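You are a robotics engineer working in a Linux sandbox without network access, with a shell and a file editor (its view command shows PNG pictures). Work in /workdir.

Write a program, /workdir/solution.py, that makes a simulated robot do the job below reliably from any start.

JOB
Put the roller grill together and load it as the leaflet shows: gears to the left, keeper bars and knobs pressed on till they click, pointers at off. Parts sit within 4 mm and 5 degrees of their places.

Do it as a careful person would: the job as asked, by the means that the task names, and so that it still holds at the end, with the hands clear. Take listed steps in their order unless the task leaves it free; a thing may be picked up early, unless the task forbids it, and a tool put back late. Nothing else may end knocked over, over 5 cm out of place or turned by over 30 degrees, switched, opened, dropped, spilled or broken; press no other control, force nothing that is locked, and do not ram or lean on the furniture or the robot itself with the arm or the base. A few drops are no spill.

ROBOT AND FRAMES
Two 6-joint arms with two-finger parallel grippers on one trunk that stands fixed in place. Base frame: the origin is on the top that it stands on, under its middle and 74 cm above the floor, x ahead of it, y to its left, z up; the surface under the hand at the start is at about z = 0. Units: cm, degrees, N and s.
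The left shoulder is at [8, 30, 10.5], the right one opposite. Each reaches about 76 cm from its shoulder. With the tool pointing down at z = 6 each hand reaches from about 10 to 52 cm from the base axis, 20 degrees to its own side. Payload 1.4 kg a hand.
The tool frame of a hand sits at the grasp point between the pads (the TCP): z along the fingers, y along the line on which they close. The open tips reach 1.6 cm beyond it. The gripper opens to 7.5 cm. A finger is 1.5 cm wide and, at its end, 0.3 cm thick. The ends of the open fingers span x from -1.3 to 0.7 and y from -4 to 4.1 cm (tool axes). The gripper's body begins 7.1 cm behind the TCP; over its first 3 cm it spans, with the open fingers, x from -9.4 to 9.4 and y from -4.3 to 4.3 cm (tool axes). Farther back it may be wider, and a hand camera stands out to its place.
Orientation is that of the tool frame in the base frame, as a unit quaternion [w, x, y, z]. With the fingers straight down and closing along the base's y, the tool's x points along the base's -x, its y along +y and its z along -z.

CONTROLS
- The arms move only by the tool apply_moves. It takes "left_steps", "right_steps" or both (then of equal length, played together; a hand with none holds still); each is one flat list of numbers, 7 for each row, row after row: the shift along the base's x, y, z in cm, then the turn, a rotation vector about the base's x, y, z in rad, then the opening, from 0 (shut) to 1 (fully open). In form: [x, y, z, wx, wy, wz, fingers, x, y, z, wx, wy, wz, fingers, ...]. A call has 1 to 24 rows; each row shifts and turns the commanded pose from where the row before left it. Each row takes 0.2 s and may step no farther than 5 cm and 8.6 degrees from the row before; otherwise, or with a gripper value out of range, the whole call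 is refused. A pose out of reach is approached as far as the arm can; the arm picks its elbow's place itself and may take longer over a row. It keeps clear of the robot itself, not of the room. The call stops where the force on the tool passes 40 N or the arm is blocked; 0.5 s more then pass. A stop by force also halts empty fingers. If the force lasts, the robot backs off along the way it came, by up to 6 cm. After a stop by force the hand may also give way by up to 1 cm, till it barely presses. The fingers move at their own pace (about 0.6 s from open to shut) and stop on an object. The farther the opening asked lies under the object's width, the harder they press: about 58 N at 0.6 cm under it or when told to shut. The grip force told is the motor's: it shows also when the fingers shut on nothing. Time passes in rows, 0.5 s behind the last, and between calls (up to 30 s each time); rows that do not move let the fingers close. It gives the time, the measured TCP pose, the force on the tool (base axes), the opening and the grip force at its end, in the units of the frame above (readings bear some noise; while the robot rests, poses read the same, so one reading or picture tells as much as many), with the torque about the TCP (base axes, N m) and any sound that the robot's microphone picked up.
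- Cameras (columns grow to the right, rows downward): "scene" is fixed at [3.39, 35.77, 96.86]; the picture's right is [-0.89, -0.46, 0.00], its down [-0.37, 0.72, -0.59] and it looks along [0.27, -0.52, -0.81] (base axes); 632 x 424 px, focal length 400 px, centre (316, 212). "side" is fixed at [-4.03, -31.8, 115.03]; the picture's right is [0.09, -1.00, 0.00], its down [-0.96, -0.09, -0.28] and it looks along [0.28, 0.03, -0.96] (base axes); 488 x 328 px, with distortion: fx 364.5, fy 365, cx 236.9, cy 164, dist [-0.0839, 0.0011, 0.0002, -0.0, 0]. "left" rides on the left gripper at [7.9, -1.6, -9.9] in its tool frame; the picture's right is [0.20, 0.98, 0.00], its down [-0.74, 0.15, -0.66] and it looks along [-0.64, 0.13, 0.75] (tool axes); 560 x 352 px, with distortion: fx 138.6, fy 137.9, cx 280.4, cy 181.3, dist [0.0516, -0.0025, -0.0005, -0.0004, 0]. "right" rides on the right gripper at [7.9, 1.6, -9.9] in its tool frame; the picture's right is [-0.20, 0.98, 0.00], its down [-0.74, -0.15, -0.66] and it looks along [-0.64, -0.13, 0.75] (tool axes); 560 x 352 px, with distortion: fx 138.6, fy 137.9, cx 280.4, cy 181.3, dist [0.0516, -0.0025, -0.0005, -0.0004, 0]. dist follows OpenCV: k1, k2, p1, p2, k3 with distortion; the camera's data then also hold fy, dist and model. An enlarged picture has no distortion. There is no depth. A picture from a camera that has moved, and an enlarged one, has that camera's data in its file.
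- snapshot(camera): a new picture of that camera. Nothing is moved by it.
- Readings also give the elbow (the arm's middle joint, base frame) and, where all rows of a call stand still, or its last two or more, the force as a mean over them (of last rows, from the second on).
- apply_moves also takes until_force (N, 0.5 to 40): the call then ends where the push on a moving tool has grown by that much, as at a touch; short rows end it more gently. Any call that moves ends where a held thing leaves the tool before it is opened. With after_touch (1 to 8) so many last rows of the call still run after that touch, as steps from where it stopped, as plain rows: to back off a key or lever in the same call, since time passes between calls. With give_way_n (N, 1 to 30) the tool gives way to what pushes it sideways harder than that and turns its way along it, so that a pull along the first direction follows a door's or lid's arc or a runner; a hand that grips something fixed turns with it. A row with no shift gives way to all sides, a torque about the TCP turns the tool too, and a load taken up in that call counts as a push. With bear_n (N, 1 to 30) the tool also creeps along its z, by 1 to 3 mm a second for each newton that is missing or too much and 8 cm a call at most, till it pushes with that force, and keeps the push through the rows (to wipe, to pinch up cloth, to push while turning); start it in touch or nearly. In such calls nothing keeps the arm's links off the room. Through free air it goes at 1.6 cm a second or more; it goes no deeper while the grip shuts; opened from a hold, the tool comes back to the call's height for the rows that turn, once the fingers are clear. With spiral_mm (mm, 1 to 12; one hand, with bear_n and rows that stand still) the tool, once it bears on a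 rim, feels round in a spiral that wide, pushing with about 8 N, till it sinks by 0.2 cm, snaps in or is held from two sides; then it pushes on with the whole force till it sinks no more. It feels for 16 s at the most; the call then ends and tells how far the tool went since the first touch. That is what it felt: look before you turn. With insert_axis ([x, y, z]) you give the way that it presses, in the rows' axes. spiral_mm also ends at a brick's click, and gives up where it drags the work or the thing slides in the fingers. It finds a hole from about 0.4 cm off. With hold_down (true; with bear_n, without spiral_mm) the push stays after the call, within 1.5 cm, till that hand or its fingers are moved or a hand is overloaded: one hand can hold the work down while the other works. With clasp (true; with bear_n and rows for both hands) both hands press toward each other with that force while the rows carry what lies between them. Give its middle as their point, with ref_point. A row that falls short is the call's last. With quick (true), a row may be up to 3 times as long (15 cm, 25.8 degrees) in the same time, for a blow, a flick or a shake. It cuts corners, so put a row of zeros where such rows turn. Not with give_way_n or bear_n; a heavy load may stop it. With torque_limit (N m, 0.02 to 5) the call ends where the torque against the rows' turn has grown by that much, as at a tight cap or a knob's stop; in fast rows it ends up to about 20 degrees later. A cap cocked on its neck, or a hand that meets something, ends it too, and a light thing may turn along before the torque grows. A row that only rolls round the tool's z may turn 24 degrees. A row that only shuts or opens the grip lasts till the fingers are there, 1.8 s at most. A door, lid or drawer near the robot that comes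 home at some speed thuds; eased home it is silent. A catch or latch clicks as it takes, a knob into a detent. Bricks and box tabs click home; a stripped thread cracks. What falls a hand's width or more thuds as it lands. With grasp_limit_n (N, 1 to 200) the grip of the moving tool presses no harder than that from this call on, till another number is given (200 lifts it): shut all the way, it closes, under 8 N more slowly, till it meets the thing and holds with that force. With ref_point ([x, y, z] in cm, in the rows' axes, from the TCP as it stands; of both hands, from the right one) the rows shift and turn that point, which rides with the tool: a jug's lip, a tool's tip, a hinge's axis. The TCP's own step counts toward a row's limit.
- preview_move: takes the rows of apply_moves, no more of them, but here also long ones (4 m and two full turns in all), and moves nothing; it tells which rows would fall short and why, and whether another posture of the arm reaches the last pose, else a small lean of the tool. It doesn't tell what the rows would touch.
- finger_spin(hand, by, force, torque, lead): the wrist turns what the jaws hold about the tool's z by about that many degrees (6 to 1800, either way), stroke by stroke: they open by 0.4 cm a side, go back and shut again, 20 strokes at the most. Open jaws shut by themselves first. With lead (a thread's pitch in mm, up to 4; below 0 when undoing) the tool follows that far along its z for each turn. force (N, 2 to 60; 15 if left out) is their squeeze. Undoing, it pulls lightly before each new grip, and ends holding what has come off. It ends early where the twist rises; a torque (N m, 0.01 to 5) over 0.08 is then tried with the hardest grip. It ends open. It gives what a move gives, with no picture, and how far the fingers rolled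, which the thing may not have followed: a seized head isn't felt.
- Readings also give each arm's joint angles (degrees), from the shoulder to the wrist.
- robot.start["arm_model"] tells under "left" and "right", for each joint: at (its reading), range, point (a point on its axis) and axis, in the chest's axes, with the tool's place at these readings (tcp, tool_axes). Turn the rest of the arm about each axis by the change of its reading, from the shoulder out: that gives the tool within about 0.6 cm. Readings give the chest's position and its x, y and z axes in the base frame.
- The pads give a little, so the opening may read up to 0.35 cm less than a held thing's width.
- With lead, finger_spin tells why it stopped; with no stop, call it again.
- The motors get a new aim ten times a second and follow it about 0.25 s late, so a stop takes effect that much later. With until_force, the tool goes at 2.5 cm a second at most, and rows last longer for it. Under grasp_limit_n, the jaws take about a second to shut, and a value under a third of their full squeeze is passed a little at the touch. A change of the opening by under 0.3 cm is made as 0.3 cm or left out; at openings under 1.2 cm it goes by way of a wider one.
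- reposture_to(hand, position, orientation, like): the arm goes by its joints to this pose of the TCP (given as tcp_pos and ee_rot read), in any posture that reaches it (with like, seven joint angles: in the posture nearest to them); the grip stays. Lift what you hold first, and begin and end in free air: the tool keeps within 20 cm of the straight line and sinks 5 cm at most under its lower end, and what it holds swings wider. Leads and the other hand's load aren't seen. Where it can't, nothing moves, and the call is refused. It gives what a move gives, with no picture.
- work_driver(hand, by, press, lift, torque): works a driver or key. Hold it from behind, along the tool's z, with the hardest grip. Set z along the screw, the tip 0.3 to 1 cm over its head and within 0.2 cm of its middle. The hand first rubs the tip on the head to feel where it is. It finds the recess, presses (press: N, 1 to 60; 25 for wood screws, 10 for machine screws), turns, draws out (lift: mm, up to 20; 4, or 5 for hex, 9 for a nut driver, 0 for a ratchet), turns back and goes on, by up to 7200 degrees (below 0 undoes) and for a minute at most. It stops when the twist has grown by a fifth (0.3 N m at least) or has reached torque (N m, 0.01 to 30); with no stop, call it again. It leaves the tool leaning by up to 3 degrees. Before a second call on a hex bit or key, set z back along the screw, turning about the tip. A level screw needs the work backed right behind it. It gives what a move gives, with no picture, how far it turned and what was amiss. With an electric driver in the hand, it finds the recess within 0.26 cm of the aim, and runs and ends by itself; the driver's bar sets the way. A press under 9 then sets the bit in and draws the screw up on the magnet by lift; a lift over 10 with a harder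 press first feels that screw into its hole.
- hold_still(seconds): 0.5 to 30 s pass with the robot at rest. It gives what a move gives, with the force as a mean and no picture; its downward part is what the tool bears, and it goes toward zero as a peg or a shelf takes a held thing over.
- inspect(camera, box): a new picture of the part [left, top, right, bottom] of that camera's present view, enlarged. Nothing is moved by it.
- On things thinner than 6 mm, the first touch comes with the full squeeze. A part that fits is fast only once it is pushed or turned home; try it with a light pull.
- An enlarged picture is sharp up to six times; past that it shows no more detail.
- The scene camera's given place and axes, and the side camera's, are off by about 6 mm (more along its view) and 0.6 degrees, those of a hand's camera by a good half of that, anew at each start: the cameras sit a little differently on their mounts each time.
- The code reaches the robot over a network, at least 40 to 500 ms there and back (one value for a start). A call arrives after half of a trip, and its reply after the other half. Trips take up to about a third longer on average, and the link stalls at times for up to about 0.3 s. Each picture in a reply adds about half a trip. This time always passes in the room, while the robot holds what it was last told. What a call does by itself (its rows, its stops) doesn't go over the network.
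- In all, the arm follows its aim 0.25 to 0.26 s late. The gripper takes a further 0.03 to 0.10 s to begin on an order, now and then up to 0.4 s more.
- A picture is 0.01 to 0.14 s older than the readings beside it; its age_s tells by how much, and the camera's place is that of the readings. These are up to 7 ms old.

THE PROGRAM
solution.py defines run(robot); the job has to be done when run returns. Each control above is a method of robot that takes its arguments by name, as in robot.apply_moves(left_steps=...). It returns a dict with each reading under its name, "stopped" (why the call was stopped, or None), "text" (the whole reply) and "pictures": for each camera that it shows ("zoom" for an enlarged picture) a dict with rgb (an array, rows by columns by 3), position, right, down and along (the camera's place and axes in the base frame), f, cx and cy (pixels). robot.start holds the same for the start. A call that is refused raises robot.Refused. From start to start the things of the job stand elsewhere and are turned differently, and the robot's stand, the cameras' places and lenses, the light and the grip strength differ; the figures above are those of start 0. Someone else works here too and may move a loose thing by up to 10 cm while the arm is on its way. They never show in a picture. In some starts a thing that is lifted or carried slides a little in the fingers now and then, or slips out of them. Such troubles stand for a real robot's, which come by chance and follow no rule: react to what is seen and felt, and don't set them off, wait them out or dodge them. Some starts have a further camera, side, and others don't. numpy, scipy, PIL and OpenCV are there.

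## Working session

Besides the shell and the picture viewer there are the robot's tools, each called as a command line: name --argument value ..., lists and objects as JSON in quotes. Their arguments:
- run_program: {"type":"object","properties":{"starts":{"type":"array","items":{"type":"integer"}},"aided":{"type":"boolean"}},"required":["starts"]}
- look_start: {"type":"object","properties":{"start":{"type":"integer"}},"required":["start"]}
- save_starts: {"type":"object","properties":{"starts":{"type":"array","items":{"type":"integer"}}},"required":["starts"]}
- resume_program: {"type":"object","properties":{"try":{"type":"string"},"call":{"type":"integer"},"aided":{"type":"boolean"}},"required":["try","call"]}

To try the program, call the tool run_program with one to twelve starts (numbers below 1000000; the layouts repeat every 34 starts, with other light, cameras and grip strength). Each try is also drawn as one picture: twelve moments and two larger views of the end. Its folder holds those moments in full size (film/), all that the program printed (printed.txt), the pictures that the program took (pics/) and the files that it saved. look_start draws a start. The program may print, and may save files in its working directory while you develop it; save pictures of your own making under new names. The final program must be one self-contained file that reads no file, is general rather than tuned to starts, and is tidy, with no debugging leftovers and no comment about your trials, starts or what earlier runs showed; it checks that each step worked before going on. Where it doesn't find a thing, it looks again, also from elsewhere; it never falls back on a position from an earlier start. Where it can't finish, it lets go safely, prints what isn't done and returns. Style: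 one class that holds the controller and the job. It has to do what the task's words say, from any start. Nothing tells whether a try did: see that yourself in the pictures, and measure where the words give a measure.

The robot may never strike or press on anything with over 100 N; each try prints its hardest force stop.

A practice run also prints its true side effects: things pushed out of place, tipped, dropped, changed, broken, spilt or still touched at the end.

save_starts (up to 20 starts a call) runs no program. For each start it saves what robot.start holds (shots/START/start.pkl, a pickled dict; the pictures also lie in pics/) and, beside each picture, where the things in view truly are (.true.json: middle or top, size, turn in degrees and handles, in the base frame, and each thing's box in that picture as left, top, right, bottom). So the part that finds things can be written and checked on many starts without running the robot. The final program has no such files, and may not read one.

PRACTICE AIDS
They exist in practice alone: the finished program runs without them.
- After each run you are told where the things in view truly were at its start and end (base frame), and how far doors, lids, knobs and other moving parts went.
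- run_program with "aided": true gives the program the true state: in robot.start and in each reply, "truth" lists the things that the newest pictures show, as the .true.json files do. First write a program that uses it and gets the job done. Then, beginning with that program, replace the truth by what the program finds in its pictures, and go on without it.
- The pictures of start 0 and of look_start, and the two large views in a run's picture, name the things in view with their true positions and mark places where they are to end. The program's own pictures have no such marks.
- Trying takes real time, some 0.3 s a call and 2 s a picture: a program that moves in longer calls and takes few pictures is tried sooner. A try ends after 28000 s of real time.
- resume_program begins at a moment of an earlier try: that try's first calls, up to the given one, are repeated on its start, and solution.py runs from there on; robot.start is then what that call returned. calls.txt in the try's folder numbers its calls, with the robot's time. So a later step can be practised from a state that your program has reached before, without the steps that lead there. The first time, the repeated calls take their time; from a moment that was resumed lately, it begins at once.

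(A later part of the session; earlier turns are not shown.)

```bash
cd /workdir && wc -c src/*.py && cat src/a_head.py && cat src/h_job.py
```

```text
 7525 src/a_head.py
12857 src/b_shapes.py
11351 src/c_vision.py
 6217 src/d_arm.py
13092 src/e_move.py
21053 src/f_see.py
 5949 src/g_plan.py
13539 src/h_job.py
91583 total
"""Puts the roller grill together and loads it: pan, rollers, keeper bars, knobs, bratwursts.

Lengths are in cm, angles in radians, and poses are 4 x 4 matrices (or stacks of them).
The grill's frame has x to its right, y to its back and z up, with the origin under its middle.
"""
import contextlib
import functools
import itertools
import re
from types import SimpleNamespace as Record

import cv2
import numpy as np
from scipy import ndimage
from scipy.linalg import block_diag
from scipy.spatial import ConvexHull
from scipy.spatial.transform import Rotation

# ---------------------------------------------------------------- geometry

X, Y, Z = np.eye(3)
DEGREE = np.pi / 180
BRIGHT, DARK, ANY = (0.58, 0.58, 0.58), (-0.58, -0.58, -0.58), (0, 0, 0)
REDDISH, WOODEN = (0.9, -0.45, -0.45), (0.8, 0.1, -0.9)


def length(vectors):
    return np.sqrt(np.einsum("...i,...i", vectors, vectors))


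def unit(vectors):
    return vectors / np.maximum(length(vectors), 1e-9)[..., None]


def turn(vectors):
    """The rotation matrices of rotation vectors."""
    vectors = np.asarray(vectors, float)
    share = length(vectors)[..., None, None] / np.pi
    cross = vectors[..., [[0, 2, 1], [2, 0, 0], [1, 0, 0]]] * [[0, -1, 1], [1, 0, -1], [-1, 1, 0]]
    return np.eye(3) + np.sinc(share) * cross + np.sinc(share / 2) ** 2 / 2 * (cross @ cross)


def frame(positions, matrices):
    result = np.zeros(np.broadcast_shapes(np.shape(positions)[:-1], np.shape(matrices)[:-2]) + (4, 4))
    result[..., :3, :3], result[..., :3, 3], result[..., 3, 3] = matrices, positions, 1
    return result


def pose(positions=(0, 0, 0), vectors=(0, 0, 0)):
    return frame(positions, turn(vectors))


def spins(axis, angles):
    return pose(vectors=np.multiply.outer(angles, axis))


def inverse(poses):
    return frame(-(poses[..., None, :3, 3] @ poses[..., :3, :3])[..., 0, :], np.swapaxes(poses[..., :3, :3], -1, -2))


def carry(poses, points):
    moved = np.atleast_2d(points) @ np.swapaxes(poses[..., :3, :3], -1, -2) + poses[..., None, :3, 3]
    return moved if np.ndim(points) > 1 else moved[..., 0, :]


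def twist(poses):
    """Position and rotation vector of poses, as six numbers each."""
    return np.concatenate([poses[..., :3, 3], Rotation.from_matrix(poses[..., :3, :3]).as_rotvec()], axis=-1)


def untwist(numbers):
    return pose(numbers[..., :3], numbers[..., 3:])


def heading(poses):
    return np.arctan2(poses[..., 1, 0], poses[..., 0, 0])


def box(xs, ys, zs):
    return np.array(list(itertools.product(xs, ys, zs)), float)


def lathe(profile, axis=2, at=(0, 0, 0), sides=24):
    """Points of a body of revolution; the profile lists (place along the axis, radius)."""
    angles = (np.arange(sides) + 0.5) * 2 * np.pi / sides
    points = [(radius * np.cos(a), radius * np.sin(a), along) for along, radius in profile for a in angles]
    return np.roll(points, axis + 1, axis=1) + at


def rounded(xs, ys, zs, radius):
    """Points of a box with rounded edges."""
    ball = unit(np.array([d for d in itertools.product((-1, -0.41, 0, 0.41, 1), repeat=3) if max(map(abs, d)) == 1]))
    corners = box(*[(low + radius, high - radius) for low, high in (xs, ys, zs)])
    return (corners[:, None] + radius * ball).reshape(-1, 3)


def make_shape(solids, spacing=0.3):
    """A union of convex solids, each given as (points, tone): its faces and samples along its edges.

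    The tone says how the solid's colour differs from what lies around it.
    """
    planes, rows, balls = [], [], []
    for points, tone in solids:
        hull = ConvexHull(points)
        planes.append(np.unique(hull.equations.round(4), axis=0))
        middle = (points.min(0) + points.max(0)) / 2
        balls.append(np.r_[middle, length(points - middle).max()])
        for face, corner in itertools.product(range(len(hull.simplices)), range(3)):
            other = hull.neighbors[face, corner]
            first, second = hull.equations[[face, other], :3]
            if other < face or first @ second > 0.9995:
                continue
            a, b = points[np.delete(hull.simplices[face], corner)]
            count = int(length(b - a) / spacing) + 1
            rows += [np.hstack([a + (b - a) * (k + 0.5) / count, (b - a) / count, first, second, tone]) for k in range(count)]
    points, steps, first, second, tones = np.split(np.array(rows), 5, axis=1)
    return Record(planes=planes, balls=np.array(balls), points=points, steps=steps, first=first, second=second, tones=tones,
                  corners=box(*zip(points.min(0), points.max(0))))


def hidden(shape, eye, points, grow=-0.03):
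    """Which points the shape hides from the eye; all in the shape's frame."""
    rays = points - eye
    centres = shape.balls[:, :3] - eye
    along = np.clip(unit(rays) @ centres.T, 0, length(rays)[:, None])
    passes = length(centres) ** 2 - 2 * along * (unit(rays) @ centres.T) + along ** 2 < (shape.balls[:, 3] + max(grow, 0)) ** 2
    result = np.zeros(len(points), bool)
    for index in np.flatnonzero(passes.any(0)):
        planes, near = shape.planes[index], np.flatnonzero(passes[:, index] & ~result)
        outside = planes[:, :3] @ eye + planes[:, 3] - grow
        slope = rays[near] @ planes[:, :3].T
        crossing = -outside / np.where(np.abs(slope) < 1e-9, 1e-9, slope)
        enters = np.where(slope <= -1e-9, crossing, 0).max(1, initial=0)
        leaves = np.where(slope > -1e-9, crossing, 1).min(1, initial=1)
        result[near] = enters < leaves
    return result


def joined(shape, riders):
    """A shape with other shapes on it, each given as (shape, pose)."""
    parts = [(shape, np.eye(4)), *riders]
    turned = {name: np.vstack([getattr(part, name) @ place[:3, :3].T for part, place in parts]) for name in ("steps", "first", "second")}
    return Record(planes=[faces @ inverse(place) for part, place in parts for faces in part.planes],
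                  balls=np.vstack([np.c_[carry(place, part.balls[:, :3]), part.balls[:, 3]] for part, place in parts]),
                  points=np.vstack([carry(place, part.points) for part, place in parts]),
                  tones=np.vstack([part.tones for part, _ in parts]), corners=shape.corners, **turned)


def toneless(shape):
    """A shape as it shows against any background: only its bright marks keep their tone."""
    return Record(**{**vars(shape), "tones": shape.tones * (shape.tones == BRIGHT)})


def block(xs, ys, zs, radius=0.0):
    """A box with a rounded skin of this thickness, as an obstacle: its middle, half sizes and skin."""
    return np.r_[np.mean([xs, ys, zs], axis=1), np.ptp([xs, ys, zs], axis=1) / 2, radius]


def around(blocks):
    """The smallest block that holds all of these."""
    middles, halves = np.array(blocks)[:, :3], np.array(blocks)[:, 3:6] + np.array(blocks)[:, 6:]
    return block(*zip((middles - halves).min(0), (middles + halves).max(0)))


def distance(points, blocks):
    """How far points lie outside the nearest of these blocks; negative inside."""
    result = np.inf
    for item in blocks:
        a, b, c = (np.abs(points[..., k] - item[k]) - item[3 + k] for k in range(3))
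        outside = np.sqrt(np.maximum(a, 0) ** 2 + np.maximum(b, 0) ** 2 + np.maximum(c, 0) ** 2)
        result = np.minimum(result, outside + np.minimum(np.maximum(np.maximum(a, b), c), 0) - item[6])
    return result


def beads(points, radius=0.0):
    """Balls of one radius at these points, which stand for a moving body in clearance checks."""
    return np.c_[points, np.full(len(points), radius)]


    # ------------------------------------------------------------ taking and placing

    def approach(self, kind, seat):
        """Chooses a thing for the seat and a way to bring it there, and looks at it from close above."""
        things = [thing for thing in self.loose(kind) if self.in_grill(thing)] or self.loose(kind)
        tolerance = 0.5
        for _ in range(9):
            plan = self.plan(things, seat)
            arm, before = plan.arm, plan.thing.pose
            arm.opening, tool, self.focus = kind.width + 2.5, before @ plan.grasp, before[:3, 3] * (1, 1, 0)
            descent = angles_for(arm, backed_off(tool, np.linspace(plan.rise, 0, 7)[:, None]))[0]
            if not (self.attempt(self.hover, arm, backed_off(tool, plan.rise)) and self.allowed(arm, descent)):
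                self.tried += [tool] * 4
                continue
            things = [plan.thing]
            self.sight_loose(arm, plan.thing, True)
            if length(offset(kind, plan.thing.pose, before) * (1, 1, 1, 0, 5, 5)) < tolerance:
                return plan
            tolerance += 0.2
        raise Setback(f"no hand gets at the {kind.name}")

    def grasp(self, plan):
        arm, thing, kind = plan.arm, plan.thing, plan.thing.kind
        self.tried.append(thing.pose @ plan.grasp)
        arm.opening = kind.width + kind.gap
        self.steer(arm, np.eye(4), backed_off(thing.pose @ plan.grasp, LIFT), 0.4, 2)
        self.sight_loose(arm, thing, False)
        for rise, tolerance, tries in ((LIFT / 2, 0.2, 3), (0, 0.15, 3)):
            self.steer(arm, np.eye(4), backed_off(thing.pose @ plan.grasp, rise), tolerance, tries)
        self.set_fingers(arm, 0, kind.squeeze)
        require(kind is PAN or abs(arm.width - kind.width) < 0.5, f"the fingers missed the {kind.name}")
        thing.grip, thing.ideal, thing.width = inverse(arm.hand) @ thing.pose, inverse(plan.grasp), arm.width
        arm.load, thing.origin = thing, thing.pose

    def fetch(self, kind, seat):
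        """Takes a thing for the seat into a hand that can bring it there, and gives that arm. A knob on its shaft stays on it."""
        for _ in range(4):
            plan = self.approach(kind, seat)
            self.grasp(plan)
            self.latched &= kind is KNOB and self.in_grill(plan.thing)
            if self.latched:
                return plan.arm
            self.lift(plan.arm, plan.rise)
            if kind is KEEPER and plan.arm.width < kind.width - 0.19:
                self.tip_over(plan.arm)
                continue
            self.sight_load(plan.arm, self.picture(plan.arm, bounds(kind, plan.thing.pose, 1.5)), (1, 3))
            if plan.spot is None:
                return plan.arm
            self.lay_down(plan.arm, plan.spot)
        raise Setback(f"the {kind.name} can't be passed on to its place")

    def let_go(self, arm, gap, rise):
        thing, arm.load = arm.load, None
        self.set_fingers(arm, thing.kind.width + gap)
        self.lift(arm, rise)

    def lay_down(self, arm, spot):
        thing, kind = arm.load, arm.load.kind
        tool = self.stations(arm, thing, spot, inverse(thing.grip)[None], LIFT, kind.gap)[1][0]
        place = tool @ thing.grip
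        self.hover(arm, pose(LIFT * Z) @ tool)
        self.attempt(self.sight_load, arm, self.picture(arm, bounds(kind, thing.pose, 1.5)))
        self.steer(arm, thing.grip, pose(1.2 * Z) @ place, 0.3, 2)
        self.attempt(self.slide, arm, pose((kind.drop / 2 - 0.1) * Z) @ place @ inverse(thing.grip), 0.4)
        require(arm.load, self.trouble)
        self.let_go(arm, kind.gap, LIFT + 1)
        thing.pose = levelled(kind, thing.pose)

    def lay_aside(self, arm):
        """Lays the held thing on a free spot of the table, or else back where it was."""
        thing, grasps = arm.load, inverse(arm.load.grip)[None]
        spots = self.free_spots(thing, [([[0 if other is arm else np.inf] for other in self.arms], grasps)]) + [(thing.origin, HOPELESS / 2)]
        costs = [self.stations(arm, thing, spot, grasps, LIFT, thing.kind.gap)[0][0] + cost for spot, cost in spots]
        require(min(costs, default=np.inf) < HOPELESS, f"there is no room to lay the {thing.kind.name} down")
        self.lay_down(arm, spots[np.argmin(costs)][0])

    def set_down(self, arm):
        """Lowers the held thing where it is, till it rests on something, and lets go of it."""
        while arm.load.pose[2, 3] > arm.load.kind.height + 0.5:
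            height = arm.hand[2, 3]
            self.slide(arm, pose(-Z) @ arm.hand, 0.5)
            if arm.hand[2, 3] > height - 0.4:
                break
        self.let_go(arm, arm.load.kind.gap, LIFT + 1)

    def tip_over(self, arm):
        """Lays a keeper bar that lay on its side down so far rolled that it falls onto its face."""
        arm.load.grip = arm.load.ideal = arm.load.ideal @ inverse(pose(0.9 * Z, 55 * DEGREE * Y))
        self.lay_aside(arm)

    def guide(self, arm, seat, stop, tolerance, tries):
        """Brings the held thing to an offset from its seat, in short steps; it must not hang up on the way."""
        thing, kind = arm.load, arm.load.kind
        here, stop = offset(kind, thing.pose, self.grill.pose @ seat)[:3], np.add(stop, kind.drop * Z)
        if here[2] < kind.stops[0][2] + kind.drop + 1.5:
            for point in np.linspace(here, stop, int(length(stop - here) / 0.8) + 2)[1:-1]:
                self.steer(arm, thing.grip, self.grill.pose @ pose(point) @ seat, 0.13, 2)
                require(thing.pose[2, 3] < (self.grill.pose @ pose(point) @ seat)[2, 3] + 0.6, f"the {kind.name} hangs up")
        self.steer(arm, thing.grip, self.grill.pose @ pose(stop) @ seat, tolerance, tries)

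    def line_up(self, arm, seat, stop):
        """Steers and looks by turns till the held thing stands at an offset from its seat."""
        kind = arm.load.kind
        lever = max(length(kind.shape.corners).max(), 2.5)
        for count, tolerance in enumerate((0.11, 0.12, 0.14, 0.17, 0.2, 0.25, 0.3, 0.35)):
            self.guide(arm, seat, stop, 0.09, 4)
            before = self.grill.pose
            error = self.sight_seat(arm, seat) - np.r_[np.add(stop, kind.drop * Z), 0, 0, 0]
            if count:
                self.move_grill(before @ untwist(0.6 * twist(inverse(before) @ self.grill.pose)))
            if length(error * (1, 1, 0.3, 0, 0, 0.7 * lever)) < tolerance:
                return
        raise Setback(f"the {kind.name} can't be lined up")

    def press(self, arm, seat):
        """Pushes the held thing down, harder and harder, till it clicks, and opens the fingers; again if the catch lets go."""
        thing, kind = arm.load, arm.load.kind
        for _ in range(4):
            for force in (8, 13, 18, 23, 27):
                if self.latched or not self.bear(arm, thing.pose[:3, 3], force):
                    break
            self.bear(arm, thing.pose[:3, 3], 0)
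            require(self.latched, f"the {kind.name} didn't click")
            if kind is KNOB:
                self.attempt(self.trim, arm, seat)
            self.set_fingers(arm, kind.width + kind.play)
            if self.latched:
                return
            self.set_fingers(arm, 0)
        raise Setback(f"the {kind.name} doesn't stay clicked")

    def trim(self, arm, seat):
        """Turns a knob that is on its shaft till it points the right way."""
        for _ in range(4):
            error = self.sight_seat(arm, seat)[5]
            if abs(error) < 1.5 * DEGREE:
                break
            self.steer(arm, arm.load.grip, arm.load.pose @ spins(Z, -error), 0.12, 2)

    def present(self, arm, seat):
        """Carries the held thing to the grill and lines it up with its seat."""
        thing, kind = arm.load, arm.load.kind
        costs, tools = self.seat_stations(arm, thing, seat, inverse(thing.grip)[None])
        require(costs[0] < HOPELESS, f"the hand can't get the {kind.name} to its place")
        renaming = inverse(tools[0] @ thing.grip) @ self.grill.pose @ pose(kind.drop * Z) @ seat
        thing.grip, thing.ideal = thing.grip @ renaming, thing.ideal @ renaming
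        self.hover(arm, pose((kind.stops[0][2] + 0.7) * Z) @ tools[0])
        self.sight_seat(arm, seat, True)
        self.guide(arm, seat, np.add(kind.stops[0], 0.9 * Z), 0.25, 4)
        self.sight_seat(arm, seat)
        for stop in kind.stops:
            self.line_up(arm, seat, stop)
        self.latched = False

    def centre(self, arm, seat):
        """Checks that the held thing is down in its seat, and makes up for a drift to the side."""
        kind = arm.load.kind
        for count in range(3):
            error = self.sight_seat(arm, seat)[:3] - kind.drop * Z
            if length(error[:2]) < 0.7 * kind.slack or count == 2:
                break
            self.guide(arm, seat, (0, 0, max(error[2], 0)), 0.12, 2)
        require(length(error[:2]) < kind.slack + 0.15 and error[2] < 1, f"the {kind.name} doesn't go into its place")

    def mount(self, arm, seat):
        """Puts the held thing into its seat."""
        kind, lags = arm.load.kind, arm.lags.copy()
        if not self.latched:
            self.present(arm, seat)
            lags = arm.lags.copy()
            self.attempt(self.guide, arm, seat, (0, 0, 0), 0.15, 2)
            require(arm.load, self.trouble)
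        (self.press if kind.clicks else self.centre)(arm, seat)
        arm.lags = lags

    def confirm(self, arm, thing, seat):
        """Looks, if need be from several sides, whether a thing sits in its seat; till then it counts as loose."""
        kind, errors = thing.kind, []
        thing.seat, thing.pose = None, self.grill.pose @ seat
        for count in range(4):
            if count == 2:
                self.attempt(self.find_grill)
            if count or kind is KNOB:
                self.attempt(self.look_from_above, arm, bounds(kind, self.grill.pose @ seat, 2), 22)
            if self.attempt(self.sight_placed, arm, thing, seat):
                errors.append(offset(kind, thing.pose, self.grill.pose @ seat))
                error = np.median(errors, axis=0)
                if length(error[:3] * (1, 1, 0.5 if kind.clicks else 1)) < kind.slack and np.abs(error[3:]).max() < 2.8 * DEGREE:
                    thing.seat = seat
                    return self.move_grill(self.grill.pose)
        thing.pose = levelled(kind, thing.pose)
        raise Setback(f"the {kind.name} doesn't sit in its place")

    def withdraw(self, arm):
        """After a setback: gets a hand that is low down clear of what it was working on."""
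        arm.lags = np.array([-FRICTION, FRICTION])
        if not arm.load and arm.opening == 0:
            self.set_fingers(arm, arm.width + 1)
        over_grill = distance(carry(inverse(self.grill.pose), arm.hand[:3, 3]), [around(GRILL.blocks)]) < 4
        rise = (WALL_TOP + 7 if over_grill else 8) - arm.hand[2, 3]
        if rise > 1:
            self.lift(arm, rise)
        if arm.load:
            arm.load.grip, self.latched = arm.load.ideal, False

    # ------------------------------------------------------------ the job

    def bring(self, kind, seat):
        """One try at getting a thing of this kind into the seat."""
        arm = self.fetch(kind, seat)
        thing, self.grill_known = arm.load, False
        for _ in range(3):
            require(arm.load, self.trouble)
            if self.attempt(self.mount, arm, seat):
                self.attempt(self.let_go, arm, kind.play, max(5, WALL_TOP + 3 - arm.hand[2, 3]))
                return self.confirm(arm, thing, seat)
            self.withdraw(arm)
            self.find_grill()
        raise self.trouble

    def recover(self, kind, failures):
        """Frees the hands and looks again at the grill and at the loose things, the more widely the more has failed."""
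        for arm in self.arms:
            self.attempt(self.withdraw, arm)
            if arm.load:
                self.lay_aside(arm)
        self.find_grill()
        for thing in self.loose(kind) * (failures >= 2):
            thing.score = kind.sure
        self.search([self.focus, *self.spots(8)], [kind], 1 if failures < 2 else 5)
        if self.missing(kind):
            self.seek_astray(kind)

    def install(self, kind, seat):
        self.tried, self.latched = [], False
        for failures in range(7):
            if self.attempt(self.bring, kind, seat):
                return
            trouble = self.trouble
            self.attempt(self.recover, kind, failures)
            require(not any(arm.load for arm in self.arms), self.trouble)
        raise trouble

    def assemble(self):
        for arm in self.arms:
            self.park(arm)
        require(any(self.attempt(self.calibrate) for _ in range(3)), self.trouble)
        self.find_leaflet()
        self.search([*self.spots(0)[:4], *self.spots(8), *self.spots(8)], PARTS, 4)
        self.unseen = []
        for kind in PARTS:
            for seat in kind.seats:
                self.install(kind, seat)

    def work(self):
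        try:
            self.assemble()
        except (Setback, self.robot.Refused) as trouble:
            left = [f"{len(kind.seats) - len(self.seated(kind))} x {kind.name}" for kind in PARTS if len(self.seated(kind)) < len(kind.seats)]
            print(f"Stopped: {trouble}. Not in place: {', '.join(left)}.")
        for arm in self.arms:
            if arm.load and not self.attempt(self.lay_aside, arm) and arm.load:
                self.attempt(self.set_down, arm)
            self.attempt(self.park, arm)
```

```bash
cd /workdir && cat x11.py x0.py mk.sh && cat dev.py
```

```text
class Inject(Dev):
    def __init__(s,r):
        super().__init__(r); s.rng=np.random.default_rng(int(abs(r.start['left_tcp_pos'][0])*100+abs(r.start['pictures']['scene']['position'][0])*1000))
        s.pending={k.name:int(s.rng.integers(len(k.seats))) for k in PARTS}; s.armed=False
    def travel(s,arm,goals):
        s.armed=bool(arm.load) and s.pending.get(arm.load.kind.name)==len(s.seated(arm.load.kind))
        try: super().travel(arm,goals)
        finally: s.armed=False
    def drive(s,arm,path):
        if s.armed and len(path)>3 and s.rng.random()<0.9:
            s.armed=False; t=arm.load; del s.pending[t.kind.name]
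            super().drive(arm,path[:s.rng.integers(2,max(3,int(0.6*len(path))))])
            say('INJECT',t.kind.name,brief(t.pose),'in grill frame',carry(inverse(s.grill.pose),t.pose[:3,3]))
            arm.load=None; s.set_fingers(arm,arm.width+1.2); s.send(arm,[arm.aim]*2); s.set_fingers(arm,0); arm.load=t; t.width=9; s.send(arm,[arm.aim])
        super().drive(arm,path)
    def install(s,kind,seat):
        try: super().install(kind,seat)
        except Setback as e:
            say('GIVEUP',kind.name,e); s.gone=getattr(s,'gone',[])+[kind.name]
            for arm in s.arms:
                if arm.load: raise
    def missing(s,kind): return max(super().missing(kind)-getattr(s,'gone',[]).count(kind.name),0)
Dev=Inject

#!/bin/bash
cat /workdir/src/[a-y]_*.py /workdir/dev.py /workdir/$1 > /workdir/solution.py; python -m py_compile /workdir/solution.py

# ================= development only
import pickle, time, traceback
np.set_printoptions(precision=2,suppress=True,linewidth=190)
LOG=open('log.txt','w'); T0=time.process_time(); SHOTS=[]; COUNT=[0]
NAMES={'roller grill':GRILL,'drip pan':PAN,'steel roller':ROLLER,'keeper bar':KEEPER,'dial knob':KNOB,'bratwurst':BRATWURST}
ALL=(*NAMES.values(),LEAFLET,FINGERS,REST,BOARD)
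def fmt(a):
    if isinstance(a,np.ndarray): return '['+' '.join(f'{x:.2f}'.rstrip('0').rstrip('.') for x in a.ravel())+']'
    return f'{a:.2f}' if isinstance(a,float) else str(a)
def say(*a): print(f'[{COUNT[0]}]',*map(fmt,a),file=LOG,flush=True)
def brief(T): t=twist(T); return np.r_[t[:3],np.degrees(t[3:]).round(1)]
def deg(t): return np.r_[t[:3],np.degrees(t[3:]).round(1)]
def xyz(T): return np.r_[T[:3,3].round(1),round(np.degrees(heading(T)))]
def name_of(shape): return next((q.name for q in ALL for s in [q.shape,*q.fallen] if s.corners is shape.corners),None)
def true_pose(t):
    c=np.array(t['centre'],float)
    if t['name']=='roller grill': c[2]=0
    return pose(c,Z*np.radians(t['yaw']))
class Tap:
    def __init__(s,r): s.r=r; s.start=r.start; s.Refused=r.Refused; s.truth=r.start.get('truth')
    def __getattr__(s,n):
        f=getattr(s.r,n)
        def g(**k):
            COUNT[0]+=1; r=f(**k)
            if r.get('truth'): s.truth=r['truth']
            if r.get('stopped'): say('STOP',r['stopped'][:130])
            for l in r['text'].split('\n'):
                if any(w in l for w in('out of reach','heard','fall short')): say('TEXT',l.replace('approached as far as the arm can','')[:150])
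            return r
        return g
class Dev(GrillBuilder):
    gauge=np.eye(4); quiet=False
    def attempt(self,step,*a):
        ok=super().attempt(step,*a)
        if not ok: say('SETBACK in',step.__name__,':',self.trouble,'@',' '.join(f.name for f in traceback.extract_tb(self.trouble.__traceback__)[2:] if f.name not in('require','attempt'))[:90])
        return ok
    def calibrate(self):
        super().calibrate()
        for o in self.state[:30].reshape(2,15): say('cal',np.degrees(o[:6]),o[6:9],o[12:])
        say('GRILL',xyz(self.grill.pose))
        if self.robot.truth:
            g=[t for t in self.robot.truth if t['name']=='roller grill']
            if g: self.gauge=self.grill.pose@inverse(true_pose(g[0])); say('gauge',brief(self.gauge))
    def picture(self,arm,points):
        v=super().picture(arm,points); v.id=len(SHOTS); v.call=COUNT[0]
        SHOTS.append(dict(png=cv2.imencode('.png',(v.colours-25).astype(np.uint8))[1],eye=v.eye,f=v.f,centre=v.centre,hand=arm.hand,width=arm.width,arm=arm.name,angles=arm.angles,readings=arm.readings,offsets=arm.offsets,mount=arm.mount,gauge=self.gauge,truth=self.robot.truth,fits=[],tag='',call=COUNT[0],things=[(t.kind.name,t.pose,t.seat) for t in self.things]))
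        return v
    def best_fit(self,view,shape,guess,doubt,screens,*a,**k):
        r=super().best_fit(view,shape,guess,doubt,screens,*a,**k); name=name_of(shape)
        if not self.quiet or r.score>0.66:
            SHOTS[view.id]['fits'].append(dict(name=name,guess=guess,doubt=doubt,pose=r.pose,score=r.score,share=r.share,screens=[(name_of(s),p,g) for s,p,g in screens]))
        if not self.quiet: say(f' v{view.id} {name[:6]} {r.score:.2f}/{r.share:.2f}',brief(inverse(guess)@r.pose))
        return r
    def seek_astray(self,kind):
        self.quiet=True
        try: super().seek_astray(kind); [s.update(tag='astray',spot=self.focus,kind=kind.name) for s in SHOTS[-3:]]; say(f'astray v{len(SHOTS)-1}',self.focus.round(),*[f'{fmt(brief(t.pose))}{t.score:.2f}' for t in self.loose(kind)])
        finally: self.quiet=False
    def survey(self,spot,kinds):
        self.quiet=True
        try: super().survey(spot,kinds); SHOTS[-1].update(tag='survey',spot=spot); say(f'survey v{len(SHOTS)-1}',spot.round(),'missing',[self.missing(k) for k in PARTS+STANDS])
        finally: self.quiet=False
    def search(self,*a,**k):
        super().search(*a,**k); say('FOUND',*[f'{t.kind.name[:4]}{fmt(xyz(t.pose))}{t.score:.2f}' for t in self.loose(*PARTS,*STANDS)])
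    def sight_loose(self,arm,thing,first):
        self.quiet=first; before=thing.pose
        try: super().sight_loose(arm,thing,first)
        finally:
            self.quiet=False
            if first: say(f' v{len(SHOTS)-1} first',[round(float(f['score']),2) for f in SHOTS[-1]['fits']][-9:],brief(inverse(before)@thing.pose))
    def find_grill(self):
        before=self.grill.pose; super().find_grill(); say('GRILL moved',brief(inverse(before)@self.grill.pose))
    def plan(self,things,seat):
        p=super().plan(things,seat); say('PLAN',p.thing.kind.name,p.arm.name,float(p.totals.min()),xyz(p.thing.pose),*(() if p.spot is None else ('relay',xyz(p.spot)))); return p
    def steer(self,arm,grip,goal,tol,tries):
        n=COUNT[0]; super().steer(arm,grip,goal,tol,tries); say(f'  steer {COUNT[0]-n}/{tol}',brief(inverse(goal)@arm.hand@grip),'z',arm.hand[2,3],'F',np.round(self.reply[arm.name+'_contact_force']))
    def bear(self,arm,point,force):
        ok=super().bear(arm,point,force); say('  bear',force,ok,'z',arm.hand[2,3],'F',np.round(self.reply[arm.name+'_contact_force'])); return ok
    def set_fingers(self,arm,o,force=200):
        super().set_fingers(arm,o,force); say('  fingers',float(o),'->',arm.width,self.reply[arm.name+'_grip_force'])
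    def sight_seat(self,arm,seat,first=False):
        e=super().sight_seat(arm,seat,first); say(' seat',deg(e)); return e
    def sight_placed(self,arm,thing,seat):
        super().sight_placed(arm,thing,seat); say('CHECK',thing.kind.name,deg(offset(thing.kind,thing.pose,self.grill.pose@seat)))
    def settle(self,arm):
        q=arm.readings; super().settle(arm); say('SETTLE',np.degrees(arm.readings-q),self.reply['text'][:80].replace('\n','|'))
    def allowed(self,arm,curve):
        ok=super().allowed(arm,curve)
        if not ok: say('NOTALLOWED')
        return ok
    def mount(self,arm,seat):
        say('MOUNT'); return super().mount(arm,seat)
def run(robot):
    c=Dev(Tap(robot))
    import cProfile; prof=cProfile.Profile()
    try: prof.runcall(c.work)
    except Exception: say(traceback.format_exc()); print('CRASH')
    finally:
        prof.dump_stats('prof.out'); pickle.dump(SHOTS,open('shots.pkl','wb')); say('END',c.reply['time'],'cpu',time.process_time()-T0)
```

run_program --starts '[26,27,28,29,30,31,32,33]'

```text
start 26: the program ran to its end; ended at 1506 s after 984 calls; force stops 0; side effects: none; picture: runs/038_start26/film.png
truly, at the start (base frame, cm): roller grill middle [40.2, -8.5, 5.6], turned -88.0 degrees; drip pan middle [33.4, -37.5, 1.2], turned -93.0 degrees; steel roller middle [25.0, 24.0, 2.7], turned -96.0 degrees; steel roller middle [29.8, 23.5, 2.7], turned -96.0 degrees; steel roller middle [34.5, 23.1, 2.7], turned -96.0 degrees; steel roller middle [39.3, 22.6, 2.7], turned -96.0 degrees; steel roller middle [44.1, 22.2, 2.7], turned -96.0 degrees; bratwurst middle [66.7, -54.0, 1.1], turned -99.0 degrees; bratwurst middle [46.3, -60.9, 1.1], turned -86.0 degrees; bratwurst middle [53.8, -45.3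, 2.1], turned -3.0 degrees; bratwurst middle [51.9, -57.1, 1.4], turned -79.0 degrees; keeper bar middle [32.5, -49.8, 0.7], turned -90.0 degrees; dial knob middle [51.3, 21.0, 1.0], turned -138.0 degrees; keeper bar middle [24.4, -58.4, 0.7], turned 62.0 degrees; dial knob middle [62.6, 27.7, 1.0], turned -152.0 degrees; roller rest middle [34.5, 23.1, 1.4], turned -96.0 degrees
truly, at the end (base frame, cm): roller grill middle [40.2, -8.5, 5.6], turned -88.0 degrees; drip pan middle [39.6, -12.2, 2.4], turned -88.0 degrees; steel roller middle [47.5, -12.0, 7.8], turned -88.0 degrees; steel roller middle [43.9, -12.2, 7.8], turned -88.0 degrees; steel roller middle [40.3, -12.2, 7.8], turned -88.0 degrees; steel roller middle [36.7, -12.3, 7.8], turned -88.0 degrees; steel roller middle [33.1, -12.5, 7.8], turned -88.0 degrees; bratwurst middle [34.9, -12.3, 9.4], turned -88.0 degrees; bratwurst middle [45.7, -12.1, 9.3], turned 92.0 degrees; bratwurst middle [42.1, -12.3, 9.4], turned 92.0 degrees; bratwurst middle [38.5, -12.2, 9.3], turned 92.0 degrees; keeper bar middle [40.6, -22.5, 10.7], turned 92.0 degrees; dial knob middle [45.2, 2.7, 11.0], turned -87.0 degrees; keeper bar middle [40.0, -2.0, 10.7], turned 91.0 degrees; dial knob middle [35.6, 2.4, 11.0], turned -89.0 degrees; sausage board middle [53.8, -43.1, 1.1], turned -3.0 degrees

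start 27: the program ran to its end; ended at 3281 s after 1595 calls; force stops 0; side effects: none; picture: runs/038_start27/film.png
truly, at the start (base frame, cm): roller grill middle [38.6, -5.0, 5.6], turned -84.0 degrees; drip pan middle [30.5, -32.5, 1.2], turned -86.0 degrees; steel roller middle [22.0, 18.8, 1.4], turned 92.0 degrees; steel roller middle [31.7, 25.0, 2.7], turned -90.0 degrees; steel roller middle [36.5, 25.0, 2.7], turned -90.0 degrees; steel roller middle [41.3, 25.0, 2.7], turned -90.0 degrees; steel roller middle [46.1, 25.0, 2.7], turned -90.0 degrees; bratwurst middle [61.3, -51.6, 1.1], turned 12.0 degrees; bratwurst middle [59.5, -32.7, 2.1], turned -12.0 degrees; bratwurst middle [58.6, -37.0, 2.1], turned -12.0 degrees; bratwurst middle [57.7, -41.3, 2.1], turned -12.0 degrees; keeper bar middle [27.0, -48.2, 0.7], turned -85.0 degrees; dial knob middle [51.9, 28.5, 1.0], turned -171.0 degrees; keeper bar middle [35.7, -57.5, 0.7], turned 77.0 degrees; dial knob middle [55.2, 36.3, 1.0], turned 115.0 degrees; roller rest middle [36.5, 25.0, 1.4], turned -90.0 degrees
truly, at the end (base frame, cm): roller grill middle [38.6, -5.0, 5.6], turned -84.0 degrees; drip pan middle [38.2, -8.8, 2.4], turned -84.0 degrees; steel roller middle [31.8, -9.4, 7.8], turned -84.0 degrees; steel roller middle [46.2, -7.9, 7.8], turned -84.0 degrees; steel roller middle [42.6, -8.6, 7.8], turned -84.0 degrees; steel roller middle [39.0, -8.8, 7.8], turned -84.0 degrees; steel roller middle [35.4, -9.3, 7.8], turned -84.0 degrees; bratwurst middle [37.2, -8.9, 9.3], turned 96.0 degrees; bratwurst middle [40.8, -8.5, 9.4], turned 96.0 degrees; bratwurst middle [44.4, -8.3, 9.4], turned 96.0 degrees; bratwurst middle [50.8, -15.1, 6.1], turned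 27.0 degrees; keeper bar middle [40.0, -19.0, 10.7], turned -84.0 degrees; dial knob middle [42.9, 6.5, 11.0], turned -85.0 degrees; keeper bar middle [37.9, 1.5, 10.7], turned 96.0 degrees; dial knob middle [52.8, 26.5, 1.6], turned -76.0 degrees; roller rest middle [36.4, 25.0, 1.4], turned -90.0 degrees

start 28: the program ran to its end; ended at 1423 s after 944 calls; force stops 0; side effects: none; picture: runs/038_start28/film.png
truly, at the start (base frame, cm): roller grill middle [39.5, 6.8, 5.6], turned -89.0 degrees; drip pan middle [32.9, -20.0, 1.2], turned -84.0 degrees; steel roller middle [18.4, 39.2, 1.4], turned -110.0 degrees; steel roller middle [29.0, 36.5, 2.7], turned -87.0 degrees; steel roller middle [33.8, 36.7, 2.7], turned -87.0 degrees; steel roller middle [38.6, 37.0, 2.7], turned -87.0 degrees; steel roller middle [43.4, 37.3, 2.7], turned -87.0 degrees; bratwurst middle [56.1, -19.1, 2.1], turned -3.0 degrees; bratwurst middle [59.8, -23.7, 2.1], turned -178.0 degrees; bratwurst middle [55.6, -27.9, 2.1], turned -3.0 degrees; bratwurst middle [50.7, -39.7, 1.1], turned -27.0 degrees; keeper bar middle [31.5, -38.8, 0.7], turned -116.0 degrees; dial knob middle [61.0, 33.8, 1.0], turned -171.0 degrees; keeper bar middle [39.8, -50.5, 0.7], turned -100.0 degrees; dial knob middle [57.8, 43.4, 1.0], turned -169.0 degrees; roller rest middle [33.8, 36.7, 1.4], turned -87.0 degrees
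truly, at the end (base frame, cm): roller grill middle [39.5, 6.8, 5.6], turned -89.0 degrees; drip pan middle [38.9, 3.1, 2.4], turned -89.0 degrees; steel roller middle [32.3, 3.0, 7.8], turned -89.0 degrees; steel roller middle [39.5, 3.0, 7.8], turned -89.0 degrees; steel roller middle [43.2, 3.0, 7.8], turned -89.0 degrees; steel roller middle [46.8, 3.1, 7.8], turned -89.0 degrees; steel roller middle [36.0, 2.9, 7.8], turned -89.0 degrees; bratwurst middle [34.1, 3.0, 9.3], turned 91.0 degrees; bratwurst middle [37.8, 2.9, 9.4], turned -89.0 degrees; bratwurst middle [41.3, 3.2, 9.3], turned 91.0 degrees; bratwurst middle [45.0, 3.1, 9.3], turned 91.0 degrees; keeper bar middle [39.7, -7.3, 10.7], turned -89.0 degrees; dial knob middle [35.0, 17.7, 11.0], turned -88.0 degrees; keeper bar middle [39.3, 13.3, 10.7], turned -89.0 degrees; dial knob middle [44.6, 17.9, 11.0], turned -88.0 degrees; roller rest middle [33.8, 36.7, 1.4], turned -87.0 degrees

start 29: the program ran to its end; ended at 2331 s after 1267 calls; force stops 1, the hardest at 40 N; side effects: none; picture: runs/038_start29/film.png
truly, at the start (base frame, cm): roller grill middle [29.6, -7.9, 5.6], turned 177.0 degrees; drip pan middle [25.7, -32.6, 1.2], turned -87.0 degrees; steel roller middle [17.4, 16.5, 1.4], turned -90.0 degrees; steel roller middle [27.4, 23.2, 2.7], turned -85.0 degrees; steel roller middle [32.1, 23.6, 2.7], turned -85.0 degrees; steel roller middle [36.9, 24.0, 2.7], turned -85.0 degrees; steel roller middle [41.7, 24.4, 2.7], turned -85.0 degrees; bratwurst middle [54.0, -28.5, 2.1], turned 10.0 degrees; bratwurst middle [54.1, -53.5, 1.1], turned 156.0 degrees; bratwurst middle [55.6, -37.1, 2.1], turned 10.0 degrees; bratwurst middle [31.5, -57.2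, 1.1], turned 131.0 degrees; keeper bar middle [28.5, -45.9, 0.7], turned -91.0 degrees; dial knob middle [48.5, 24.1, 1.0], turned -109.0 degrees; keeper bar middle [27.5, -49.4, 0.7], turned -90.0 degrees; dial knob middle [62.0, 25.1, 1.0], turned -21.0 degrees; roller rest middle [32.1, 23.6, 1.4], turned -85.0 degrees
truly, at the end (base frame, cm): roller grill middle [29.6, -7.9, 5.6], turned 177.0 degrees; drip pan middle [25.9, -6.8, 2.4], turned 177.0 degrees; steel roller middle [26.4, -0.5, 7.8], turned 177.0 degrees; steel roller middle [26.0, -4.1, 7.8], turned 177.0 degrees; steel roller middle [25.8, -7.7, 7.8], turned 177.0 degrees; steel roller middle [25.8, -11.3, 7.8], turned 177.0 degrees; steel roller middle [25.5, -14.9, 7.8], turned 177.0 degrees; bratwurst middle [26.3, -2.3, 9.4], turned -3.0 degrees; bratwurst middle [25.8, -9.5, 9.4], turned 177.0 degrees; bratwurst middle [25.9, -5.9, 9.4], turned -3.0 degrees; bratwurst middle [25.4, -13.1, 9.3], turned 177.0 degrees; keeper bar middle [36.1, -8.3, 10.7], turned -3.0 degrees; dial knob middle [11.9, 26.7, 1.6], turned -7.0 degrees; keeper bar middle [15.5, -7.1, 10.7], turned -3.0 degrees; dial knob middle [40.2, -13.9, 11.0], turned 174.0 degrees; roller rest middle [32.1, 23.6, 1.4], turned -85.0 degrees

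start 30: the program ran to its end; ended at 1860 s after 961 calls; force stops 0; side effects: none; picture: runs/038_start30/film.png
truly, at the start (base frame, cm): roller grill middle [33.3, -16.1, 5.6], turned -90.0 degrees; drip pan middle [26.6, -42.5, 1.2], turned -89.0 degrees; steel roller middle [16.2, 13.2, 1.4], turned 86.0 degrees; steel roller middle [25.9, 18.1, 2.7], turned -89.0 degrees; steel roller middle [30.7, 18.2, 2.7], turned -89.0 degrees; steel roller middle [35.5, 18.3, 2.7], turned -89.0 degrees; steel roller middle [40.3, 18.3, 2.7], turned -89.0 degrees; bratwurst middle [56.4, -34.2, 1.1], turned 168.0 degrees; bratwurst middle [47.5, -43.3, 2.1], turned 0.0 degrees; bratwurst middle [49.0, -64.9, 1.1], turned -88.0 degrees; bratwurst middle [47.5, -52.1, 2.1], turned 0.0 degrees; keeper bar middle [22.8, -55.1, 0.7], turned -90.0 degrees; dial knob middle [50.5, 13.8, 1.0], turned 86.0 degrees; keeper bar middle [28.2, -65.4, 0.7], turned -54.0 degrees; dial knob middle [60.3, 15.7, 1.0], turned 122.0 degrees; roller rest middle [30.7, 18.2, 1.4], turned -89.0 degrees
truly, at the end (base frame, cm): roller grill middle [33.3, -16.1, 5.6], turned -90.0 degrees; drip pan middle [32.7, -19.8, 2.4], turned -90.0 degrees; steel roller middle [33.3, -19.9, 7.8], turned -90.0 degrees; steel roller middle [40.5, -19.8, 7.8], turned -90.0 degrees; steel roller middle [36.9, -19.8, 7.8], turned -90.0 degrees; steel roller middle [29.7, -19.9, 7.8], turned -90.0 degrees; steel roller middle [26.1, -19.8, 7.8], turned -90.0 degrees; bratwurst middle [27.9, -19.8, 9.3], turned -90.0 degrees; bratwurst middle [38.7, -19.8, 9.4], turned 90.0 degrees; bratwurst middle [31.5, -19.7, 9.4], turned 90.0 degrees; bratwurst middle [35.1, -19.9,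 9.3], turned 90.0 degrees; keeper bar middle [33.3, -9.6, 10.7], turned -90.0 degrees; dial knob middle [38.7, -5.1, 11.0], turned -90.0 degrees; keeper bar middle [33.3, -30.2, 10.7], turned 90.0 degrees; dial knob middle [29.1, -5.0, 11.0], turned -90.0 degrees; sausage board middle [47.5, -45.7, 1.1], turned 0.0 degrees

start 31: the program ran to its end; ended at 2352 s after 1427 calls; force stops 1, the hardest at 40 N; side effects: none; picture: runs/038_start31/film.png
truly, at the start (base frame, cm): roller grill middle [33.7, 21.3, 5.6], turned -87.0 degrees; drip pan middle [24.3, -7.1, 1.2], turned 86.0 degrees; steel roller middle [6.7, 45.6, 1.4], turned -37.0 degrees; steel roller middle [22.5, 49.4, 2.7], turned -80.0 degrees; steel roller middle [27.2, 50.3, 2.7], turned -80.0 degrees; steel roller middle [32.0, 51.1, 2.7], turned -80.0 degrees; steel roller middle [36.7, 52.0, 2.7], turned -80.0 degrees; bratwurst middle [52.6, -3.0, 2.1], turned -1.0 degrees; bratwurst middle [55.3, -27.4, 1.1], turned -151.0 degrees; bratwurst middle [52.5, -11.8, 2.1], turned -1.0 degrees; bratwurst middle [63.7, -5.2, 1.1], turned 98.0 degrees; keeper bar middle [31.1, -21.2, 0.7], turned -88.0 degrees; dial knob middle [62.6, 55.3, 1.0], turned -179.0 degrees; keeper bar middle [33.2, -30.8, 0.7], turned -61.0 degrees; dial knob middle [60.3, 61.3, 1.0], turned 127.0 degrees; roller rest middle [27.2, 50.3, 1.4], turned -80.0 degrees
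truly, at the end (base frame, cm): roller grill middle [33.7, 21.3, 5.6], turned -87.0 degrees; drip pan middle [33.3, 17.3, 2.4], turned -87.0 degrees; steel roller middle [34.0, 17.7, 7.8], turned -87.0 degrees; steel roller middle [26.8, 17.0, 7.8], turned -87.0 degrees; steel roller middle [30.3, 17.1, 7.8], turned -87.0 degrees; steel roller middle [41.2, 17.9, 7.8], turned -87.0 degrees; steel roller middle [37.6, 17.7, 7.8], turned -87.0 degrees; bratwurst middle [39.3, 17.8, 9.4], turned -87.0 degrees; bratwurst middle [35.8, 17.4, 9.4], turned -87.0 degrees; bratwurst middle [32.1, 17.4, 9.3], turned -87.0 degrees; bratwurst middle [28.5, 17.5, 9.4], turned 93.0 degrees; keeper bar middle [34.5, 7.2, 10.7], turned -87.0 degrees; dial knob middle [38.4, 32.6, 11.0], turned -84.0 degrees; keeper bar middle [33.3, 27.8, 10.7], turned -87.0 degrees; dial knob middle [28.8, 32.0, 11.0], turned -86.0 degrees; roller rest middle [27.1, 50.3, 1.4], turned -80.0 degrees

start 32: the program ran to its end; ended at 1470 s after 945 calls; force stops 0; side effects: grill roller was dropped, not set down; grill pan was dropped, not set down; brat was dropped, not set down; picture: runs/038_start32/film.png
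truly, at the start (base frame, cm): roller grill middle [38.3, -19.8, 5.6], turned -84.0 degrees; drip pan middle [31.6, -46.8, 1.2], turned -90.0 degrees; steel roller middle [15.9, 2.6, 1.4], turned -45.0 degrees; steel roller middle [29.7, 10.1, 2.7], turned -81.0 degrees; steel roller middle [34.4, 10.8, 2.7], turned -81.0 degrees; steel roller middle [39.2, 11.6, 2.7], turned -81.0 degrees; steel roller middle [43.9, 12.3, 2.7], turned -81.0 degrees; bratwurst middle [51.3, -43.1, 2.1], turned 3.0 degrees; bratwurst middle [65.2, -48.9, 1.1], turned -99.0 degrees; bratwurst middle [51.8, -51.9, 2.1], turned 3.0 degrees; bratwurst middle [52.0, -61.6, 1.5], turned -113.0 degrees; keeper bar middle [32.7, -61.9, 0.7], turned -90.0 degrees; dial knob middle [54.6, 8.4, 1.0], turned 161.0 degrees; keeper bar middle [27.8, -68.4, 0.7], turned 76.0 degrees; dial knob middle [59.1, 16.5, 1.0], turned -54.0 degrees; roller rest middle [34.4, 10.8, 1.4], turned -81.0 degrees
truly, at the end (base frame, cm): roller grill middle [38.3, -19.8, 5.6], turned -84.0 degrees; drip pan middle [37.8, -23.6, 2.4], turned -84.0 degrees; steel roller middle [45.9, -22.8, 7.8], turned -84.0 degrees; steel roller middle [42.2, -23.2, 7.8], turned -84.0 degrees; steel roller middle [38.6, -23.4, 7.8], turned -84.0 degrees; steel roller middle [35.1, -23.9, 7.8], turned -84.0 degrees; steel roller middle [31.5, -24.3, 7.8], turned -84.0 degrees; bratwurst middle [33.2, -24.0, 9.4], turned 96.0 degrees; bratwurst middle [36.8, -23.7, 9.4], turned -84.0 degrees; bratwurst middle [44.0, -23.1, 9.3], turned 96.0 degrees; bratwurst middle [40.4, -23.2, 9.4], turned 96.0 degrees; keeper bar middle [37.6, -13.3, 10.7], turned -85.0 degrees; dial knob middle [33.0, -9.3, 11.0], turned -83.0 degrees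; keeper bar middle [39.7, -33.8, 10.7], turned 96.0 degrees; dial knob middle [42.6, -8.3, 11.0], turned -85.0 degrees; sausage board middle [51.6, -49.6, 1.1], turned 3.0 degrees

start 33: the program ran to its end; ended at 1329 s after 842 calls; force stops 0; side effects: none; picture: runs/038_start33/film.png
truly, at the start (base frame, cm): roller grill middle [34.4, -7.7, 5.6], turned -89.0 degrees; drip pan middle [24.9, -36.3, 1.2], turned -86.0 degrees; steel roller middle [26.0, 22.6, 2.7], turned -80.0 degrees; steel roller middle [30.7, 23.4, 2.7], turned -80.0 degrees; steel roller middle [35.4, 24.3, 2.7], turned -80.0 degrees; steel roller middle [40.1, 25.1, 2.7], turned -80.0 degrees; steel roller middle [44.9, 25.9, 2.7], turned -80.0 degrees; bratwurst middle [51.9, -33.1, 2.1], turned 13.0 degrees; bratwurst middle [54.1, -55.2, 1.1], turned 12.0 degrees; bratwurst middle [54.0, -41.6, 2.1], turned 13.0 degrees; bratwurst middle [33.7, -62.8, 1.1], turned 143.0 degrees; keeper bar middle [32.1, -49.6, 0.7], turned -89.0 degrees; dial knob middle [57.1, 20.1, 1.0], turned 152.0 degrees; keeper bar middle [25.9, -54.1, 0.7], turned -87.0 degrees; dial knob middle [58.4, 36.0, 1.0], turned -163.0 degrees; roller rest middle [35.4, 24.3, 1.4], turned -80.0 degrees
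truly, at the end (base frame, cm): roller grill middle [34.4, -7.7, 5.6], turned -89.0 degrees; drip pan middle [33.8, -11.4, 2.4], turned -89.0 degrees; steel roller middle [38.1, -11.4, 7.8], turned -89.0 degrees; steel roller middle [27.2, -11.8, 7.8], turned -89.0 degrees; steel roller middle [41.7, -11.4, 7.8], turned -89.0 degrees; steel roller middle [34.5, -11.7, 7.8], turned -89.0 degrees; steel roller middle [30.8, -11.7, 7.8], turned -89.0 degrees; bratwurst middle [32.7, -11.4, 9.3], turned 91.0 degrees; bratwurst middle [29.0, -11.6, 9.4], turned 91.0 degrees; bratwurst middle [36.3, -11.4, 9.4], turned 91.0 degrees; bratwurst middle [39.9, -11.4, 9.4], turned -89.0 degrees; keeper bar middle [34.3, -1.2, 10.7], turned -89.0 degrees; dial knob middle [30.0, 3.3, 11.0], turned -89.0 degrees; keeper bar middle [34.7, -21.8, 10.7], turned -89.0 degrees; dial knob middle [39.6, 3.4, 11.0], turned -89.0 degrees; roller rest middle [35.4, 24.3, 1.4], turned -80.0 degrees
```

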